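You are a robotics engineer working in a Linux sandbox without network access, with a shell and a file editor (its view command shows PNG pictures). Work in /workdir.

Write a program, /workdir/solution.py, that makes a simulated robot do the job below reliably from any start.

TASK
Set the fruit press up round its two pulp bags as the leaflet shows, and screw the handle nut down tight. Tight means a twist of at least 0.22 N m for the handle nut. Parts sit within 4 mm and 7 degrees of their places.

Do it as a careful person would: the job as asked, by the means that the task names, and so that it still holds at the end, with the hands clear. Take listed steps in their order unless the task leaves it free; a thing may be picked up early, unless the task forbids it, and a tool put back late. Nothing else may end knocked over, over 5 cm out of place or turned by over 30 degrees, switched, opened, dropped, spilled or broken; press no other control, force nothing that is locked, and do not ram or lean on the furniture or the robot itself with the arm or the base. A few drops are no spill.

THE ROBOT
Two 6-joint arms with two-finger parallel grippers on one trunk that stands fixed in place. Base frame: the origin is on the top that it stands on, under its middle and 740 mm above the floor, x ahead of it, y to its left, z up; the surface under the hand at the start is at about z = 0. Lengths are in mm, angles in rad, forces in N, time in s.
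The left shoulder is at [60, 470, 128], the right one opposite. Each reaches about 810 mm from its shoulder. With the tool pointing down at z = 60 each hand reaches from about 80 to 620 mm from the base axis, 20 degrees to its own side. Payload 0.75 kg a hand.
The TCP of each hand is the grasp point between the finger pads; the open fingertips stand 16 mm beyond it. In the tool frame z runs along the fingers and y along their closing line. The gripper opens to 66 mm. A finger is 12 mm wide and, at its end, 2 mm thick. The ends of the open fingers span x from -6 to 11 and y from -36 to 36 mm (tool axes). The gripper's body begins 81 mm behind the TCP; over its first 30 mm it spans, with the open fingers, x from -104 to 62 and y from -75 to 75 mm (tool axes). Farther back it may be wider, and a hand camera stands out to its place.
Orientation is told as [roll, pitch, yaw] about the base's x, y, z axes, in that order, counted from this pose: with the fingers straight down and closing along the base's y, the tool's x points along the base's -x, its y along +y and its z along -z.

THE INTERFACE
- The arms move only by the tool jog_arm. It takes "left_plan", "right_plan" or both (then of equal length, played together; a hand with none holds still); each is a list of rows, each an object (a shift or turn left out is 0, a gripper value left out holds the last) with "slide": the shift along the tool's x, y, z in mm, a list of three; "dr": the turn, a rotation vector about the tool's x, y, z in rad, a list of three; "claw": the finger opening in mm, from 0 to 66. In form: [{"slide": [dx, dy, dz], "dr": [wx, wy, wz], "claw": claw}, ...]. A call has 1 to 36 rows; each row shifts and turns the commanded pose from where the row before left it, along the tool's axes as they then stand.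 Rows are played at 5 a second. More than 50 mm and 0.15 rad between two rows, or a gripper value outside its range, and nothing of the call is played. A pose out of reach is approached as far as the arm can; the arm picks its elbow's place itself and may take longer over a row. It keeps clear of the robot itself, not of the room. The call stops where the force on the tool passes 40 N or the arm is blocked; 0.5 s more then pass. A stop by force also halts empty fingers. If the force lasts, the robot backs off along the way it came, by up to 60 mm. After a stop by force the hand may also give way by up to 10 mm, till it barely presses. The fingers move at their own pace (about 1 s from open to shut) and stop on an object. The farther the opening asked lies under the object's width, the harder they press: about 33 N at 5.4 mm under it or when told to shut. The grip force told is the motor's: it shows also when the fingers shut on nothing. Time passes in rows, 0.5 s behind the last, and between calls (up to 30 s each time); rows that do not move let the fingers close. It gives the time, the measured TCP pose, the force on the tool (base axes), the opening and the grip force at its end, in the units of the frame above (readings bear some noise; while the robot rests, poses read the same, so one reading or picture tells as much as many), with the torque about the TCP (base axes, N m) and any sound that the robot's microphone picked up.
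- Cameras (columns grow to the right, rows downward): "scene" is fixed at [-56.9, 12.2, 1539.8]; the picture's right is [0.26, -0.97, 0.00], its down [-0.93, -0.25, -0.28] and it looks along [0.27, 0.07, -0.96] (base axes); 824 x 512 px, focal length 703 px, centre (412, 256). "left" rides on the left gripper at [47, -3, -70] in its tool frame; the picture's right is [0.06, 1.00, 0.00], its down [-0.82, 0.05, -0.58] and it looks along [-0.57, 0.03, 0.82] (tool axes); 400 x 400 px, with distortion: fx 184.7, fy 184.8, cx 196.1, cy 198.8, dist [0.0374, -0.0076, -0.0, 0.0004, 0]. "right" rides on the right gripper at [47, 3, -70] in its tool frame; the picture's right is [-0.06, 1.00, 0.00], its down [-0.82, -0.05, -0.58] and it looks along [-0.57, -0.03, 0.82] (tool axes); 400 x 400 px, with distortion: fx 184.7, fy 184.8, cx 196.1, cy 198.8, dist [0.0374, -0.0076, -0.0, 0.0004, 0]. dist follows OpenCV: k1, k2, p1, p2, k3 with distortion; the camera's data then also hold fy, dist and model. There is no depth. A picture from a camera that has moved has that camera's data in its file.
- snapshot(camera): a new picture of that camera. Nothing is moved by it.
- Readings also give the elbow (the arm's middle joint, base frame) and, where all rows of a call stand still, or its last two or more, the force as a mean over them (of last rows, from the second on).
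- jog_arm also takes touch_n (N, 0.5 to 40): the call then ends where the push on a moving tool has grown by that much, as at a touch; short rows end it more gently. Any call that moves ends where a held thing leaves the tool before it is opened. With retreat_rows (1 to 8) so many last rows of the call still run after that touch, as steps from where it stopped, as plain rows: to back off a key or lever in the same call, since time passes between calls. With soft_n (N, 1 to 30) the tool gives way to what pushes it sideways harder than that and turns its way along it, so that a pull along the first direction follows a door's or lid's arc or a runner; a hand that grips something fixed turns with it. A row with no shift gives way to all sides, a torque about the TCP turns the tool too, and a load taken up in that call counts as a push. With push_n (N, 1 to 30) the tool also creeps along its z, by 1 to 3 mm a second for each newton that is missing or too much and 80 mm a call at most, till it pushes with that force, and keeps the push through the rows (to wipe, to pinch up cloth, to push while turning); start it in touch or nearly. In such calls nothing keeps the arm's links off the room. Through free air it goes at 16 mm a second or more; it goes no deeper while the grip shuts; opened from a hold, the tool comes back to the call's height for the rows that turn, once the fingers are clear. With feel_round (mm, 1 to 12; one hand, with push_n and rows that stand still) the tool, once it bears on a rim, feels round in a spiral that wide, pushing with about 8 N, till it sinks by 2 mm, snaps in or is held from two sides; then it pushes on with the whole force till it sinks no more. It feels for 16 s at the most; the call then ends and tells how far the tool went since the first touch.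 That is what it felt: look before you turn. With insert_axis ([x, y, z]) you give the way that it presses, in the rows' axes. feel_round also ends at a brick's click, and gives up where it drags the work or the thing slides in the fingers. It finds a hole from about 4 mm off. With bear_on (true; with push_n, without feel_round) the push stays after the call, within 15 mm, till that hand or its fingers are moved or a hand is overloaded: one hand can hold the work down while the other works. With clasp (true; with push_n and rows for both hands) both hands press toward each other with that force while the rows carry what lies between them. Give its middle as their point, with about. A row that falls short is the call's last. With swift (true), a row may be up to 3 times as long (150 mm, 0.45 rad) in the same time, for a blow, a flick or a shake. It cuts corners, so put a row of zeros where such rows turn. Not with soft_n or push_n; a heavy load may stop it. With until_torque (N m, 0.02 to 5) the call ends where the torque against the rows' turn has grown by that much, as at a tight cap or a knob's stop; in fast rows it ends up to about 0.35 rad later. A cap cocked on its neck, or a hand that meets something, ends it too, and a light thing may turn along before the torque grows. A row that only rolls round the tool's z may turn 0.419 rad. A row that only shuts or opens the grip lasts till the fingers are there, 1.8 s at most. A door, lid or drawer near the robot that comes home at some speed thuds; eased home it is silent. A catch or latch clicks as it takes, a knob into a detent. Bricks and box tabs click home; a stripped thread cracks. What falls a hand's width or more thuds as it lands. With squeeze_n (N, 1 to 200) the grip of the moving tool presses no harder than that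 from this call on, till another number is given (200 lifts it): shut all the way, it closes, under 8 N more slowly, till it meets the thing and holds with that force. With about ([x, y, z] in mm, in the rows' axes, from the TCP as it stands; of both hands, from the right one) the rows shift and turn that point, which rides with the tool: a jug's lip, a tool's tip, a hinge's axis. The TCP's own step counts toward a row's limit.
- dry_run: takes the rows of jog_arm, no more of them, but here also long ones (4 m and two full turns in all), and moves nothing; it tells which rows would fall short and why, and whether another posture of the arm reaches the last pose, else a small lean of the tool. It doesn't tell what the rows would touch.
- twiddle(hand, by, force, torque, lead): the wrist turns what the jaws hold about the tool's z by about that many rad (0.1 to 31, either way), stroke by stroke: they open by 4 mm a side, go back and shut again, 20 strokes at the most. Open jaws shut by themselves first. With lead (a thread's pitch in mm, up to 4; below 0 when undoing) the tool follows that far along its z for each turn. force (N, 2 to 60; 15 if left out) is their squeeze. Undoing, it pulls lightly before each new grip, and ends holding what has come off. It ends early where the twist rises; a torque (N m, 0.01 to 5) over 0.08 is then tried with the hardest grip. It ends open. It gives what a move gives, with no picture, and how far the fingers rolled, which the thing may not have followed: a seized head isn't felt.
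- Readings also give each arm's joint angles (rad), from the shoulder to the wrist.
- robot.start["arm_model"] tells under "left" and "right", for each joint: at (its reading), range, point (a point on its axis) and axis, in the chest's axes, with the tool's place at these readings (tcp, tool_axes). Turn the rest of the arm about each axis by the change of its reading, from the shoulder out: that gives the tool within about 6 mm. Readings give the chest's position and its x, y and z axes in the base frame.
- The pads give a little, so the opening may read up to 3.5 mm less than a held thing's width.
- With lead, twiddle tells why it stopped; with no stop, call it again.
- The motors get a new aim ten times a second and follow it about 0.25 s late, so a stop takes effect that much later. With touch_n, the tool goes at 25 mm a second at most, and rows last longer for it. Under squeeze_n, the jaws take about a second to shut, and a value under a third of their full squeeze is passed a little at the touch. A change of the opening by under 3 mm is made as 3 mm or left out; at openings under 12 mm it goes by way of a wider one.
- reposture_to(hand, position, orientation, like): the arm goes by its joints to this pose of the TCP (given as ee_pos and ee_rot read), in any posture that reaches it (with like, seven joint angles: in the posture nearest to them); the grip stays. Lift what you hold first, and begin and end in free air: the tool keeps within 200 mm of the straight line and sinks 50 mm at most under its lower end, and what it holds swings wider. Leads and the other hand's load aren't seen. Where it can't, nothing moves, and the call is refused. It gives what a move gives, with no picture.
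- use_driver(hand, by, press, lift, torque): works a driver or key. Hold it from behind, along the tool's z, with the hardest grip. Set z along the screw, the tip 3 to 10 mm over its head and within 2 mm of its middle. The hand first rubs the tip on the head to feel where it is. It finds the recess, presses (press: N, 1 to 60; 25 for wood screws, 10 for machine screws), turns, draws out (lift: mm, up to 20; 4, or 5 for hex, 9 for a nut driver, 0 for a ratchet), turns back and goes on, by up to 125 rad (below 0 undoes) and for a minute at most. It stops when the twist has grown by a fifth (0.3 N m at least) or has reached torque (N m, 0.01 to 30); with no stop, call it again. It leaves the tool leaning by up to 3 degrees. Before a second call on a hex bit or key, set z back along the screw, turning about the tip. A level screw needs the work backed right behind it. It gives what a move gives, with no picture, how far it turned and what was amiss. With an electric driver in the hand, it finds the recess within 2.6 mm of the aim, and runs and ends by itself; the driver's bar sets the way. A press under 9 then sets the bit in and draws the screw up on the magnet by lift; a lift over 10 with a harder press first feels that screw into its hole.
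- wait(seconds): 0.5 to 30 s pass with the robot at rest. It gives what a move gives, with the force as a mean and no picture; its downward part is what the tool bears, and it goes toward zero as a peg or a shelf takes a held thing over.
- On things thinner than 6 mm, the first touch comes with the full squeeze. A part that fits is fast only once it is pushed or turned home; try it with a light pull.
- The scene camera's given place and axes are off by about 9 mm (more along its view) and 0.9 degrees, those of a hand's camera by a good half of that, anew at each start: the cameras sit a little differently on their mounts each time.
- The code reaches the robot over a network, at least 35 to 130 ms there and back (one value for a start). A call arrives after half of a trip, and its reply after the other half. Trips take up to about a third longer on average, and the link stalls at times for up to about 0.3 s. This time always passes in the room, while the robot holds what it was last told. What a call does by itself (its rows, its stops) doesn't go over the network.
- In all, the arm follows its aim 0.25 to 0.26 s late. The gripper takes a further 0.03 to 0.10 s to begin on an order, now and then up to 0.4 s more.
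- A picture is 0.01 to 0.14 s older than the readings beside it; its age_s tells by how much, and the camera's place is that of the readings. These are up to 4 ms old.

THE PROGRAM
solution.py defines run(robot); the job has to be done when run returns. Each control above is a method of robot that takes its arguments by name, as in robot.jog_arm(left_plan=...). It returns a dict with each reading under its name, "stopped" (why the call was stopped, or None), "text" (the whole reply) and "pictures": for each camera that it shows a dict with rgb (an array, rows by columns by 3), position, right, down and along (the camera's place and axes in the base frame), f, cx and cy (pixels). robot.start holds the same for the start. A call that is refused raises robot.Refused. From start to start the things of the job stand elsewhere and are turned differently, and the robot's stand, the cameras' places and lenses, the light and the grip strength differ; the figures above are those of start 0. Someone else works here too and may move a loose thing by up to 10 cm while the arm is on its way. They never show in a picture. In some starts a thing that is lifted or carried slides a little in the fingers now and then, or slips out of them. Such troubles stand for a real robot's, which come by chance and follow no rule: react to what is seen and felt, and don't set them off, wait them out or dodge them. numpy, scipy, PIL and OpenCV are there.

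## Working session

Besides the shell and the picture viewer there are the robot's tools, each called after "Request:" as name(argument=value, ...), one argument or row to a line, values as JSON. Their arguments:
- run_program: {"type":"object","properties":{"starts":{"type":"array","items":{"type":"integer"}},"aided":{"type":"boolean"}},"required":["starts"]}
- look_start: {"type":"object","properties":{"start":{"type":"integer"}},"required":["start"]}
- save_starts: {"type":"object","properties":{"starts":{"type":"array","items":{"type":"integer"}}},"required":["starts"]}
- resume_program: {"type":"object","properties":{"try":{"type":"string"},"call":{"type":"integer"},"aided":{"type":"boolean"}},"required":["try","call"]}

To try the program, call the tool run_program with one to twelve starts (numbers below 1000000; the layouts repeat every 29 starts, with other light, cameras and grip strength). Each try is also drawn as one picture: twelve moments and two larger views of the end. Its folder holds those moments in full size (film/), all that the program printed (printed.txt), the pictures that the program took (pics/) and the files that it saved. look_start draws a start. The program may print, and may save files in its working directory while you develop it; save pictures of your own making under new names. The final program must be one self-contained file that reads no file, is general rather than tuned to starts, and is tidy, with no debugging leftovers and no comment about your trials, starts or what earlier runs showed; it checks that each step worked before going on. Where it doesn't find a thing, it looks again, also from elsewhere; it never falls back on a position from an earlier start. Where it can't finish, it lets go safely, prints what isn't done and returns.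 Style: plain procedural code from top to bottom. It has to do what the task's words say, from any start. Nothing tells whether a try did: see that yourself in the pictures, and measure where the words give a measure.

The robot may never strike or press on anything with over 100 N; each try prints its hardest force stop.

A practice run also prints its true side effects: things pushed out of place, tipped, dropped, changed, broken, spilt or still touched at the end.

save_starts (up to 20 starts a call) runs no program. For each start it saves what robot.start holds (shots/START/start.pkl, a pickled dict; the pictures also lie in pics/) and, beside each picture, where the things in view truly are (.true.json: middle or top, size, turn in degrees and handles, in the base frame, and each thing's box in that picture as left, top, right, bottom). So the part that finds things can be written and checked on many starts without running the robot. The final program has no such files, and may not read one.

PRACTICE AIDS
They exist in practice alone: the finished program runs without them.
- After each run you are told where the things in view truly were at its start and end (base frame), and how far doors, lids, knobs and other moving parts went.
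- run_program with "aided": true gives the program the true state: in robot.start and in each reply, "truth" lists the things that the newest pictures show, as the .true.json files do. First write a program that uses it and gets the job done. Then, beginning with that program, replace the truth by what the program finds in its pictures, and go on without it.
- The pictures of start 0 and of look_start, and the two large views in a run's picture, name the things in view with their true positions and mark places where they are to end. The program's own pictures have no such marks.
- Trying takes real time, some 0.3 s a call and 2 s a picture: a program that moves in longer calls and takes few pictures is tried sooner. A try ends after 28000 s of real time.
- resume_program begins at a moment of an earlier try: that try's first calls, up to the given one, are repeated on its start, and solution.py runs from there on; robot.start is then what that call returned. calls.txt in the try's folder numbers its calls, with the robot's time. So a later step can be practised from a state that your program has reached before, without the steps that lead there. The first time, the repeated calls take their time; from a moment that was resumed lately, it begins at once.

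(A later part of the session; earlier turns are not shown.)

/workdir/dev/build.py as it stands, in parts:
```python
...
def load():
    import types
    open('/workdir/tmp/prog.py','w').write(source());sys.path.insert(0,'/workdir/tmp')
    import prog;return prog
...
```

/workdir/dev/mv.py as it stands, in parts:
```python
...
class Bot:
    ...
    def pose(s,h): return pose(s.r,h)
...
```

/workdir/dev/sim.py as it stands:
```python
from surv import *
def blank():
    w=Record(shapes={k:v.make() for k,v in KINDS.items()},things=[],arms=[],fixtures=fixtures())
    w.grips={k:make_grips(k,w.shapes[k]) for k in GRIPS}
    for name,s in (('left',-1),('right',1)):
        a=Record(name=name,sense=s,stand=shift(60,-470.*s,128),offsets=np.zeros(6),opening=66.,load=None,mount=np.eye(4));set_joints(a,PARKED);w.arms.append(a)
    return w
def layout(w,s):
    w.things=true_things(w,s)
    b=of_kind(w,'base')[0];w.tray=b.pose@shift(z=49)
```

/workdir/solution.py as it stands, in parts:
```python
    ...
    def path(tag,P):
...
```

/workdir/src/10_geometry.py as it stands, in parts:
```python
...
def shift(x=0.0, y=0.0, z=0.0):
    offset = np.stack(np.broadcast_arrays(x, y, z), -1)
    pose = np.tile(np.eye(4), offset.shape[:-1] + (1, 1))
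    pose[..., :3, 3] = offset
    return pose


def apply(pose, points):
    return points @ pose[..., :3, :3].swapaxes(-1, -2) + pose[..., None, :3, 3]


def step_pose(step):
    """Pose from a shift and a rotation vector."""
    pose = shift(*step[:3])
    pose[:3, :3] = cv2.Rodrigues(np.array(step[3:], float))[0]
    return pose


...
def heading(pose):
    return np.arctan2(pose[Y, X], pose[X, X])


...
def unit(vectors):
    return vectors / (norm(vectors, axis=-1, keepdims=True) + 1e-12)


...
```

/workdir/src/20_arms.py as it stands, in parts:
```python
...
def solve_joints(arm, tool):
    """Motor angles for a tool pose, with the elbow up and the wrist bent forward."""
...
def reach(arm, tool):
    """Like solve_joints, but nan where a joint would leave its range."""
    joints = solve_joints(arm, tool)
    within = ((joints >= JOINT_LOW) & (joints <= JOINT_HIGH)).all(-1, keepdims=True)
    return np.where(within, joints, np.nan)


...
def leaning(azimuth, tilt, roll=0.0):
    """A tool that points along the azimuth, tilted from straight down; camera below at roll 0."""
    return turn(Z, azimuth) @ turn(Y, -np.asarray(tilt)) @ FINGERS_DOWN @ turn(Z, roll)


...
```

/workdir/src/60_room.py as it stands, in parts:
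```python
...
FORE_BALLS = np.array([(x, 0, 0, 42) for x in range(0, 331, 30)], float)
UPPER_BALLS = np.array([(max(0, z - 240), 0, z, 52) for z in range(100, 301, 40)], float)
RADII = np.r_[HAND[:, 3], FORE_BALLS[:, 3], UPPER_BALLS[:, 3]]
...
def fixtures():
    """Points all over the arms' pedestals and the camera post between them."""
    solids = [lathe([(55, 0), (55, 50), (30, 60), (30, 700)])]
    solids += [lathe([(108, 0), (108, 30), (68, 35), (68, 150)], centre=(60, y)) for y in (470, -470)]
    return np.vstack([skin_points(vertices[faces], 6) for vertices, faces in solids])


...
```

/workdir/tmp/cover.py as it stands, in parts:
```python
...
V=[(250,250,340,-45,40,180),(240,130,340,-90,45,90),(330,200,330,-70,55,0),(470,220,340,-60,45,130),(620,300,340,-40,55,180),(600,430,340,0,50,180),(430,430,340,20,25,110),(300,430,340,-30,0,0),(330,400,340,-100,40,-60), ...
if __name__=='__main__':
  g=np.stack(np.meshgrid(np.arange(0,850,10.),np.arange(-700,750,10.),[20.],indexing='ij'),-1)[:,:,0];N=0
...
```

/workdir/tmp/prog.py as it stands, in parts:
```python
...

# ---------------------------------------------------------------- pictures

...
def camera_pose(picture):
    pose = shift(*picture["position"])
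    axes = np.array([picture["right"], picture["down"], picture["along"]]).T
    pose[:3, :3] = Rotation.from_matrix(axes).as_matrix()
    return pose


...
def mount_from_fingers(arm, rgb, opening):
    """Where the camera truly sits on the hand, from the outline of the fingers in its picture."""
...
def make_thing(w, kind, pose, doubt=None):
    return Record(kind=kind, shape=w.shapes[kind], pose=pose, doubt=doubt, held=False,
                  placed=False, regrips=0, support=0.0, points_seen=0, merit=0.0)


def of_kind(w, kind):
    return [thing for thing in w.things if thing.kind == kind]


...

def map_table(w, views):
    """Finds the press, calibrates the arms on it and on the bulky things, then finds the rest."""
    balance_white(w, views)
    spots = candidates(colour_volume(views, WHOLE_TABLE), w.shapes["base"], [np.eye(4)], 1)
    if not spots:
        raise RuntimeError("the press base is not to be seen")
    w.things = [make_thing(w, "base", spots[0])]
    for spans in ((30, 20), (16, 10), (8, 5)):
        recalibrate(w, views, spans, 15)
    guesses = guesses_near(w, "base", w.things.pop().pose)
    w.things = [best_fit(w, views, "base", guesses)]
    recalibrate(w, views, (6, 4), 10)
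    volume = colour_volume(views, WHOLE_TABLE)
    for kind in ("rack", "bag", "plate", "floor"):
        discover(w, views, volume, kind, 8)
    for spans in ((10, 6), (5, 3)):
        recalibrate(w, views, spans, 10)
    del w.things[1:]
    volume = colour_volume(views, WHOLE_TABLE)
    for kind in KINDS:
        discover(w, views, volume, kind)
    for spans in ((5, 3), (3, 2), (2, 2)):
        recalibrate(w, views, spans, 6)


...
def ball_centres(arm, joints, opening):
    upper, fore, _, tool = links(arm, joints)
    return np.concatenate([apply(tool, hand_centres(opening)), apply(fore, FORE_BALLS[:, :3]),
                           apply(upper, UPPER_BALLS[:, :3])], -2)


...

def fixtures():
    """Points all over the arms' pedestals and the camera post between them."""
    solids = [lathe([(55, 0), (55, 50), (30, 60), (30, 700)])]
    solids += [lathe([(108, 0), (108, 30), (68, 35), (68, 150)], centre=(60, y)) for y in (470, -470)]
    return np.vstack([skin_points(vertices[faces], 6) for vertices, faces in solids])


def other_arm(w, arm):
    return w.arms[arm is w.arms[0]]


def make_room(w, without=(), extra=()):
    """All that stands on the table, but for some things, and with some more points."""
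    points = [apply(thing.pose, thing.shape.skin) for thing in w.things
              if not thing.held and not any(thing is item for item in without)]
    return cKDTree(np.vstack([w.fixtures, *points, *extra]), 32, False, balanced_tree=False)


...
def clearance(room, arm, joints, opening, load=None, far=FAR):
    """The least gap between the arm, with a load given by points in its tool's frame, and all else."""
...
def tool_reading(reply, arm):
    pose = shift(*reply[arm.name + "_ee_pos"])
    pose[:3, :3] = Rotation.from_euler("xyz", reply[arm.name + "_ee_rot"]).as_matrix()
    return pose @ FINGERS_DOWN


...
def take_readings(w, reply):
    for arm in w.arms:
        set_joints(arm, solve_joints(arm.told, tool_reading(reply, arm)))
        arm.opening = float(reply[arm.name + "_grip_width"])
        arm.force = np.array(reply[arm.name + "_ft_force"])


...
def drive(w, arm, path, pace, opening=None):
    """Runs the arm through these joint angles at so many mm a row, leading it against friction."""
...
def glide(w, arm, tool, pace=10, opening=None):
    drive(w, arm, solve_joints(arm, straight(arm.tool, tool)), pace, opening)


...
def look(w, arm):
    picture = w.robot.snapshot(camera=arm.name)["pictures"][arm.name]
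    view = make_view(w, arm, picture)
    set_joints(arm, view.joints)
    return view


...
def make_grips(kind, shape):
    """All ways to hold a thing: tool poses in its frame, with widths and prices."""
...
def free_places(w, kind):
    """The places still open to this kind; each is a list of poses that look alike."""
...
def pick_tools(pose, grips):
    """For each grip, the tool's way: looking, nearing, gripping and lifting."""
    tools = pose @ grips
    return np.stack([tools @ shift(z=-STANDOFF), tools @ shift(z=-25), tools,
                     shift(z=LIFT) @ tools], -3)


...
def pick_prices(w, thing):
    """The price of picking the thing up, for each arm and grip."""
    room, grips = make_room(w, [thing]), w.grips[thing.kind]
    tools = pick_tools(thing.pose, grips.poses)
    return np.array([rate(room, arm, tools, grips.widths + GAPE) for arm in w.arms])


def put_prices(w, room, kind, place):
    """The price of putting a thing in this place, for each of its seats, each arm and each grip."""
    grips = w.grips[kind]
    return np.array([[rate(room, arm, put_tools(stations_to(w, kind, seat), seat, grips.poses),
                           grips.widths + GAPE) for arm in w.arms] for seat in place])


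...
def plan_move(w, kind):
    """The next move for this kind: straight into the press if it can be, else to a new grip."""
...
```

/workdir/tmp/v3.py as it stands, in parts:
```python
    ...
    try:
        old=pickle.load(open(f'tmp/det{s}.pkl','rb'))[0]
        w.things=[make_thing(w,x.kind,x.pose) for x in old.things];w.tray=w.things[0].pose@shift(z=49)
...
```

```bash
cd /workdir && cat > tmp/v4.py <<'E'
import sys;sys.path.insert(0,'dev')
from sim import *
w=blank()
for s in map(int,sys.argv[1:]):
    old=pickle.load(open(f'tmp/det{s}.pkl','rb'))[0]
    w.things=[make_thing(w,x.kind,x.pose) for x in old.things];w.tray=w.things[0].pose@shift(z=49)
    print(s,w.tray[:2,3],np.degrees(heading(w.tray)))
    for kind in ('floor','bag','stave'):
        while any(not x.placed for x in of_kind(w,kind)):
            try: m=plan_move(w,kind)
            except RuntimeError as e:
                print('FAIL',kind)
                for x in of_kind(w,kind):
                    if not x.placed: print('  pick',x.pose[:3,3],np.degrees(heading(x.pose)).round(),pick_prices(w,x).min(1))
                for p in free_places(w,kind): print('  put',(p[0]-w.tray)[:2,3],put_prices(w,make_room(w),kind,p).min((0,2)))
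                for x in [x for x in of_kind(w,kind) if not x.placed]: x.pose=free_places(w,kind)[0][0];x.placed=True
                continue
            m.thing.pose=m.seat;m.thing.placed=m.final;m.thing.regrips+=not m.final
E
python tmp/v4.py 2 9 21 17
```

```text
2 [383.35  58.46] -3.2509195887294253
FAIL stave
  pick [567.01  37.6   -0.  ] 166.0 [inf inf]
  pick [638.76 157.59   0.  ] -171.0 [inf inf]
  put [66.39 -3.77] [2.22  inf]
  put [ -3.77 -66.39] [3.2  1.25]
9 [406.87  97.9 ] -0.49876029083165246
FAIL bag
  pick [ 525.57 -151.08   -0.01] 31.0 [inf inf]
  pick [640.89 121.12  -0.01] -43.0 [inf inf]
  put [31.5  -0.27] [4.37  inf]
  put [-31.5    0.27] [4.12 4.81]
21 [ 391.39 -119.47] -1.1125841019853524
FAIL bag
  pick [605.72 -87.71  -0.01] 6.0 [inf inf]
  put [-31.49   0.61] [4.41 4.37]
FAIL stave
  pick [770.36 218.13  -0.  ] 71.0 [inf inf]
  pick [ 679.17 -100.94    0.  ] -139.0 [inf inf]
  pick [684.63  76.42   0.  ] -118.0 [inf inf]
  put [ 1.29 66.49] [ inf 1.14]
  put [-47.93 -46.1 ] [ inf 1.17]
  put [ 46.1  -47.93] [ inf 1.17]
17 [328.58 -11.61] -0.0030438319696276207
FAIL stave
  pick [586.17   2.97   0.  ] -136.0 [inf inf]
  put [ -0.  -66.5] [ inf 1.22]
```

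```bash
cd /workdir && cat > tmp/v5.py <<'E'
import sys;sys.path.insert(0,'dev')
from sim import *
w=blank()
def why(w,x):
    g=w.grips[x.kind];T=pick_tools(x.pose,g.poses)
    for a in w.arms:
        q=reach(a,T)
        for i in np.flatnonzero(np.isfinite(q).all((1,2))):
            worst=[]
            for o in w.things:
                if o is x: continue
                d=cKDTree(apply(o.pose,o.shape.skin)).query(ball_centres(a,q[i],g.widths[i]+GAPE))[0]-RADII
                if d.min()<3: worst.append((o.kind,round(d.min()),np.unravel_index(d.argmin(),d.shape)))
            t=T[i,2];print('    ',a.name,'tilt',round(np.degrees(np.arccos(-t[2,2]))),'az',round(np.degrees(np.arctan2(t[1,2],t[0,2]))),'camup',t[2,0]>0,clearance(make_room(w,[x]),a,q[i],g.widths[i]+GAPE),[(k,d,int(j[0]),int(j[1])) for k,d,j in worst])
for s,P in ((2,[(567,37),(638,157)]),(9,[(525,-151),(640,121)]),(21,[(605,-87),(770,218),(679,-100),(684,76)]),(17,[(586,3)])):
    old=pickle.load(open(f'tmp/det{s}.pkl','rb'))[0]
    w.things=[make_thing(w,x.kind,x.pose) for x in old.things];w.tray=w.things[0].pose@shift(z=49)
    print(s,w.tray[:2,3],of_kind(w,'leaflet')[0].pose[:2,3])
    for p in P:
        x=min(w.things,key=lambda x:norm(x.pose[:2,3]-p));print(' ',x.kind,p,round(np.degrees(heading(x.pose))));why(w,x)
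E
python tmp/v5.py
```

```text
2 [383.35  58.46] [ 567.37 -215.86]
  stave (567, 37) 166
     left tilt 40 az -14 camup False [ 5.34  1.18 -4.01 -3.35] []
     left tilt 40 az -14 camup True [-13.16 -12.78  -2.51  -1.39] [('base', -13, 0, 97)]
     left tilt 50 az -14 camup False [-20.88 -22.93 -12.9   -3.34] [('base', -23, 1, 110)]
     left tilt 50 az -14 camup True [-26.42 -25.91 -16.65  -9.92] [('base', -26, 0, 111)]
     left tilt 60 az -14 camup False [-21.05 -39.48 -25.5  -25.54] [('base', -39, 1, 111)]
     left tilt 60 az -14 camup True [-19.9  -41.38 -26.12 -26.17] [('base', -41, 1, 111)]
     left tilt 70 az -14 camup False [-19.76 -35.35 -35.15 -34.65] [('base', -35, 1, 111)]
     left tilt 70 az -14 camup True [-21.97 -32.66 -37.03 -37.28] [('base', -37, 3, 111)]
     left tilt 80 az -14 camup False [-17.86 -23.61 -40.92 -40.66] [('base', -41, 2, 111)]
     left tilt 80 az -14 camup True [-18.77 -24.21 -41.21 -41.59] [('base', -42, 3, 111)]
     right tilt 60 az 76 camup False [  2.8   -6.6  -12.13 -10.77] []
     right tilt 60 az 76 camup True [  3.05  -6.21 -11.61  -9.87] []
     right tilt 70 az 76 camup False [  2.72  -5.98 -11.02  -8.3 ] []
     right tilt 70 az 76 camup True [-17.17  -6.2  -11.14  -8.22] [('bag', -17, 0, 91)]
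     right tilt 80 az 76 camup False [ -0.63  -8.14 -12.46  -8.98] [('leaflet', 0, 2, 72)]
     right tilt 80 az 76 camup True [-13.47  -8.8  -13.01  -9.42] [('leaflet', -2, 2, 71), ('bag', -13, 0, 91)]
  stave (638, 157) -171
     left tilt 60 az -81 camup False [ -2.14  -7.88 -11.31  -9.66] []
     left tilt 60 az -81 camup True [-17.64 -17.41 -11.22  -9.31] [('stave', -18, 0, 91), ('stave', -17, 1, 93)]
     left tilt 70 az -81 camup False [ -3.87  -8.52 -11.72  -9.04] [('stave', 1, 0, 90)]
     left tilt 70 az -81 camup True [-17.43 -16.51 -12.03  -9.19] [('stave', -17, 0, 91), ('stave', -17, 1, 97)]
     left tilt 80 az -81 camup False [-21.82 -23.43 -13.77 -10.46] [('stave', -23, 1, 111), ('stave', -22, 0, 74)]
     left tilt 80 az -81 camup True [-23.21 -30.5  -14.46 -10.97] [('stave', -31, 1, 111), ('stave', -23, 0, 69)]
     left tilt 40 az 9 camup False [ 5.3  -1.33 -6.39 -5.66] [('stave', -6, 2, 90)]
     left tilt 40 az 9 camup True [ 6.32 -0.02 -4.52 -3.78] []
     left tilt 50 az 9 camup False [  9.62   0.17 -18.28   0.85] [('stave', -18, 2, 90)]
     left tilt 50 az 9 camup True [ 9.98  3.7  -0.49  1.72] []
     left tilt 60 az 9 camup False [  9.7   -0.72 -18.69  -2.29] [('stave', -19, 2, 90)]
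     left tilt 60 az 9 camup True [ 6.35 -4.66 -9.17  3.35] [('base', -7, 2, 93), ('stave', -9, 2, 69)]
     left tilt 70 az 9 camup False [ -5.49  -0.64 -18.49 -18.26] [('base', -5, 0, 111), ('stave', -18, 2, 90)]
     left tilt 70 az 9 camup True [ -6.94 -17.86 -16.71   2.71] [('base', -18, 1, 91), ('stave', -17, 2, 69)]
     left tilt 80 az 9 camup False [-10.13  -3.3  -16.69 -15.35] [('base', -10, 0, 111), ('stave', -17, 2, 74)]
     left tilt 80 az 9 camup True [-17.63 -14.42 -15.59  -7.74] [('base', -18, 0, 96), ('stave', -16, 2, 69)]
9 [406.87  97.9 ] [ 618.55 -168.99]
  bag (525, -151) 31
  bag (640, 121) -43
21 [ 391.39 -119.47] [ 602.33 -393.03]
  bag (605, -87) 6
  stave (770, 218) 71
  stave (679, -100) -139
     right tilt 50 az 41 camup False [ 7.67 -2.89 -9.88 -9.11] []
     right tilt 50 az 41 camup True [ 8.52 -1.65 -8.43 -7.12] []
     right tilt 60 az 41 camup False [10.86  1.48 -5.19 -2.6 ] []
     right tilt 80 az 41 camup False [ 7.61 -2.95 -8.96 -1.7 ] [('leaflet', 1, 2, 72), ('bag', -9, 2, 32)]
     right tilt 80 az 41 camup True [  6.85  -8.27 -10.2   -2.25] [('leaflet', -3, 2, 71), ('bag', -10, 2, 57)]
  stave (684, 76) -118
17 [328.58 -11.61] [ 565.15 -283.63]
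  stave (586, 3) -136
     left tilt 50 az -46 camup False [12.54  3.94 -2.26 -0.52] []
     left tilt 80 az -46 camup True [-31.61 -30.09 -17.69   3.26] [('rack', -10, 0, 91), ('stave', -9, 0, 111), ('stave', -8, 2, 66), ('stave', -32, 0, 111)]
     right tilt 50 az 44 camup False [11.28  2.19 -4.43 -2.8 ] []
```

```bash
cd /workdir && head -12 runs/009_start2/calls.txt | cut -c1-200; sed -i 's/for z in range(100, 301, 40)\]/for z in range(180, 301, 40)]/; s/(68, 35), (68, 150)/(68, 35), (68, 135)/' src/60_room.py && python tmp/v3.py 2 9 21 17 7 5 && python tmp/v3.py 0 1 3 4 6 8 10 11 12 13 14 15 16 18 19 20 22 23 24 25 26 27 28 | grep -o '^[0-9]* \|FAIL [a-z]*\|LOOP\|\*' | tr '\n' ' '
```

```text
1 0.9 s jog_arm
2 1.7 s jog_arm
3 4.9 s jog_arm
4 8.0 s jog_arm
5 8.1 s snapshot
6 13.8 s jog_arm
7 13.9 s snapshot
8 15.9 s jog_arm
9 15.9 s snapshot
10 23.7 s jog_arm
11 28.0 s jog_arm
12 28.1 s snapshot
0.41567254066467285 {'floor': 54, 'bag': 108, 'stave': 72, 'hoop': 44, 'board': 361, 'block': 108, 'plate': 172, 'washer': 216, 'nut': 88} 116 13652
2 4 flL30/5(13,10) baR20/41(47,1) ba*R0/41(49,21) baL20/41(25,1) stL20/42(21,14) stL30/9(50,6) stL30/9(60,6) stL30/9(60,6) stL30/9(23,6) stL60/9(37,6) st*L20/42(34,36) stR30/9(34,6) st*R60/9(14,49) stL30/9(30,6) hoL20/11(5,8) boR30/9(22,8) boL30/9(22,5) blL20/24(18,9) blR50/24(11,7) plL30/40(8,12) waR50/41(5,6) nuR50/35(17,20)
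9 5 flL40/17(10,5) FAIL bag FAIL bag stL20/42(31,14) stL30/9(31,11) stL30/9(14,6) stL30/9(17,6) stL30/9(60,6) stL30/9(49,6) stL30/9(36,6) st*L0/9(42,60) stR40/9(40,3) hoL10/11(4,8) boR40/9(22,5) bo*R0/9(21,20) boL20/9(12,6) blL30/24(18,8) bl*R0/24(17,17) blL20/24(18,9) plL20/40(8,11) waR50/41(5,3) nuL50/35(17,20)
21 5 flR30/17(10,7) baR30/41(60,1) FAIL bag stL30/42(12,14) stR50/42(10,15) stL40/9(60,6) st*L0/9(56,60) stR30/9(38,6) st*L40/42(46,60) stR30/9(38,6) st*L50/42(36,60) stR30/9(56,6) FAIL stave FAIL stave hoL50/11(5,8) boR10/9(21,11) boR10/9(21,10) blR20/24(18,9) blR20/24(18,9) plR20/40(8,11) waR20/41(1,6) nuR20/35(17,20)
17 4 flR40/17(10,5) baR20/41(60,1) baR20/41(41,1) stL20/42(24,14) stR50/42(34,15) stL30/9(32,6) stL30/9(29,6) stL30/9(17,6) stL30/9(56,6) stL30/9(19,3) st*L40/42(60,39) stR30/9(49,6) hoL20/11(5,8) boR10/9(21,11) boR30/9(22,8) blR40/24(17,8) blR30/24(7,8) plR30/40(8,12) waR30/41(5,6) nuR30/35(17,20)
7 5 flL40/5(12,10) baR80/41(11,1) ba*R20/41(59,36) baL20/41(54,2) stL20/42(39,14) stL40/9(48,11) stL30/9(60,6) stL30/9(60,6) stL30/9(24,6) stL30/9(22,6) stL30/9(58,6) st*L20/42(13,60) stR40/9(47,3) hoL10/11(4,8) boR40/9(22,5) bo*R0/9(19,21) boL30/9(22,8) blR60/24(5,7) bl*R0/24(17,17) blL20/24(18,9) plL20/40(8,11) waR50/41(5,3) nuR50/35(17,20)
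5 6 flL30/17(10,7) baR40/41(35,1) ba*R20/41(53,60) baL20/41(45,1) stL20/42(38,14) stL30/9(15,11) stL30/9(48,6) stL30/9(60,11) stL30/9(13,6) stL40/9(9,3) st*L40/42(17,40) stL30/9(60,6) st*L30/42(60,60) stR40/9(42,3) hoL10/11(4,8) boL20/9(20,10) bo*R0/9(21,21) boL30/9(22,8) blL40/24(17,8) bl*R0/24(17,17) blL20/24(18,9) plL20/40(8,11) waR50/41(5,3) nuR60/35(4,20)
0  FAIL bag * * * 1  * * * * * * FAIL block 3  * 4  * * 6  * * FAIL stave 8  * * * * * 10  * * * 11  * 12  * * * * 13  * * 14  * * FAIL stave * 15  * 16  * * * 18  * * * * 19  * * * * * 20  * 22  * * FAIL block 23  * * * * 24  * * * * 25  * * * * 26  FAIL bag * FAIL stave * * 27  * * * * * * 28  * * * * 
```

```bash
cd /workdir && cat > src/85_survey.py <<'E'


# ---------------------------------------------------------------- getting to know the table

# Tool poses of the left arm for the survey: x, y, z, azimuth, tilt, roll; the right one mirrors them.
SURVEY = [(250, 250, 340, -45, 40, 150), (470, 220, 340, -60, 45, 130), (620, 300, 340, -40, 55, 180),
          (600, 410, 340, 0, 50, 160), (430, 410, 340, 20, 25, 110), (240, 130, 340, -90, 45, 90),
          (300, 410, 340, -30, 0, 0), (330, 200, 330, -70, 55, 0), (330, 400, 340, -100, 40, -60),
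          (250, 330, 340, -20, 20, -100), (400, 330, 340, 0, 45, -140)]


def make_world(robot):
    w = Record(robot=robot, things=[], arms=[], fixtures=fixtures(), tray=None,
               shapes={kind: entry.make() for kind, entry in KINDS.items()})
    w.grips = {kind: make_grips(kind, w.shapes[kind]) for kind in GRIPS}
    for name, sense in (("left", -1), ("right", 1)):
        picture, stand = robot.start["pictures"][name], shift(60, -470.0 * sense, 128)
        arm = Record(name=name, sense=sense, stand=stand, offsets=np.zeros(6), errors=np.zeros(18),
                     lead=np.zeros(6), load=None, white=np.array([128, 120, 108.0]))
        arm.lens = Record(fx=picture["f"], fy=picture["fy"], cx=picture["cx"], cy=picture["cy"],
                          k1=picture["dist"][0], k2=picture["dist"][1])
        arm.told = Record(sense=sense, stand=stand, offsets=np.zeros(6),
                          mount=inv(tool_reading(robot.start, arm)) @ camera_pose(picture))
        arm.mount = mount_from_fingers(arm, picture["rgb"], robot.start[name + "_grip_width"])
        w.arms.append(arm)
    take_readings(w, robot.start)
    return w


def swing(w, arm, goal):
    """Moves the joints straight to the goal; for use high above the table."""
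    drive(w, arm, np.linspace(arm.joints, goal, 30)[1:], 44)


def rise_from_start(w):
    for arm in w.arms:
        outward = unit((arm.tool - arm.stand)[:3, 3] * (1, 1, 0))
        lean = step_pose(np.r_[0, 0, 0, np.cross(outward, (0, 0, 25 * DEG)) @ arm.tool[:3, :3]])
        glide(w, arm, shift(z=max(0, 335 - arm.tool[Z, 3])) @ arm.tool @ lean, 25)
    swing(w, w.arms[1], PARKED)


def survey(w, move):
    """Pictures of the whole table from both hands."""
    views = []
    for arm in w.arms:
        move(w, other_arm(w, arm), PARKED)
        for x, y, z, azimuth, tilt, roll in SURVEY:
            side = -arm.sense
            tool = shift(x, side * y, z) @ leaning(side * azimuth * DEG, tilt * DEG, side * roll * DEG)
            move(w, arm, np.clip(solve_joints(arm, tool), JOINT_LOW + 0.06, JOINT_HIGH - 0.06))
            views.append(look(w, arm))
    return views
E
cat > src/99_run.py <<'E'


def run(robot):
    w = make_world(robot)
    rise_from_start(w)
    map_table(w, survey(w, swing))
    save_state(w, "map")
E
cat > dev/trailer.py <<'E'


# ================================================================ DEV ONLY
import pickle as _pk, time as _tm, os as _os, traceback as _tb, sys as _sys
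np.set_printoptions(precision=2, suppress=True, linewidth=220)
_D = Record(calls=0, time=0.0, cpu0=_tm.process_time(), log=None, n=0)


def say(*a):
    print(f"[{_D.calls} {_D.time:.0f}s]", *a, flush=True)


class _Proxy:
    def __init__(s, robot):
        s.r, s.start, s.Refused = robot, robot.start, getattr(robot, "Refused", Exception)
        s.put("start", {}, robot.start)

    def put(s, name, kw, reply):
        _D.time = reply.get("time", _D.time)
        if _D.log is None:
            return
        r = dict(reply)
        r["pictures"] = {c: dict(p, rgb=cv2.imencode(".png", np.asarray(p["rgb"], np.uint8))[1])
                         for c, p in (r.get("pictures") or {}).items()}
        _pk.dump((name, kw, r), _D.log); _D.log.flush()

    def __getattr__(s, name):
        def call(**kw):
            reply = getattr(s.r, name)(**kw)
            _D.calls += 1
            s.put(name, kw, reply)
            return reply
        return call


def save_state(w, tag):
    if _D.log is None:
        return
    d = dict(vars(w))
    for k in ("robot", "shapes", "grips", "fixtures"):
        d.pop(k)
    shapes = [t.shape for t in w.things]
    for t in w.things:
        t.shape = None
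    _pk.dump(d, open(f"state_{tag}.pkl", "wb"))
    for t, s in zip(w.things, shapes):
        t.shape = s


def load_state(path, robot):
    w = Record(robot=robot, fixtures=fixtures(), shapes={k: e.make() for k, e in KINDS.items()},
               **_pk.load(open(path, "rb")))
    w.grips = {k: make_grips(k, w.shapes[k]) for k in GRIPS}
    for t in w.things:
        t.shape = w.shapes[t.kind]
    return w


def _hook(name, after=None, before=None):
    if name not in globals():
        return
    f = globals()[name]

    def g(*a, **k):
        if before:
            before(*a, **k)
        r = f(*a, **k)
        if after:
            after(r, *a, **k)
        return r
    globals()[name] = g


_hook("map_table", lambda r, w, v: say("map", len(w.things), "cpu %.0f" % (_tm.process_time() - _D.cpu0),
      " ".join("%s %.2f" % (t.kind[:2], t.merit) for t in w.things)))
#HOOKS
_run = run


def run(robot, record=True):
    _D.log = open("log.pkl", "wb") if record else None
    try:
        _run(_Proxy(robot))
    except Exception:
        say("CRASH", _tb.format_exc())
    say("END cpu %.0f" % (_tm.process_time() - _D.cpu0))
E
cat > dev/build.py <<'E'
import glob,sys,os
def source(dev=False,extra=''):
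    s=''.join(open(f).read() for f in sorted(glob.glob('/workdir/src/*.py'))).rstrip()+'\n'
    if dev:
        hooks=open('/workdir/dev/hooks.py').read() if os.path.exists('/workdir/dev/hooks.py') else ''
        s+=open('/workdir/dev/trailer.py').read().replace('#HOOKS',hooks+extra)
    return s
def load():
    import types
    m=types.ModuleType('prog');sys.modules['prog']=m
    src=source(True);fn='/workdir/tmp/prog_%d.py'%(hash(src)%1)
    open(fn,'w').write(src);exec(compile(src,fn,'exec'),m.__dict__);return m
if __name__=='__main__':
    a=sys.argv[1:]
    open('/workdir/solution.py','w').write(source(a[:1]!=['final'],open(a[0]).read() if a and a[0]!='final' else ''))
E
python dev/build.py && python -c "import solution"
```

```text
(no output)
```

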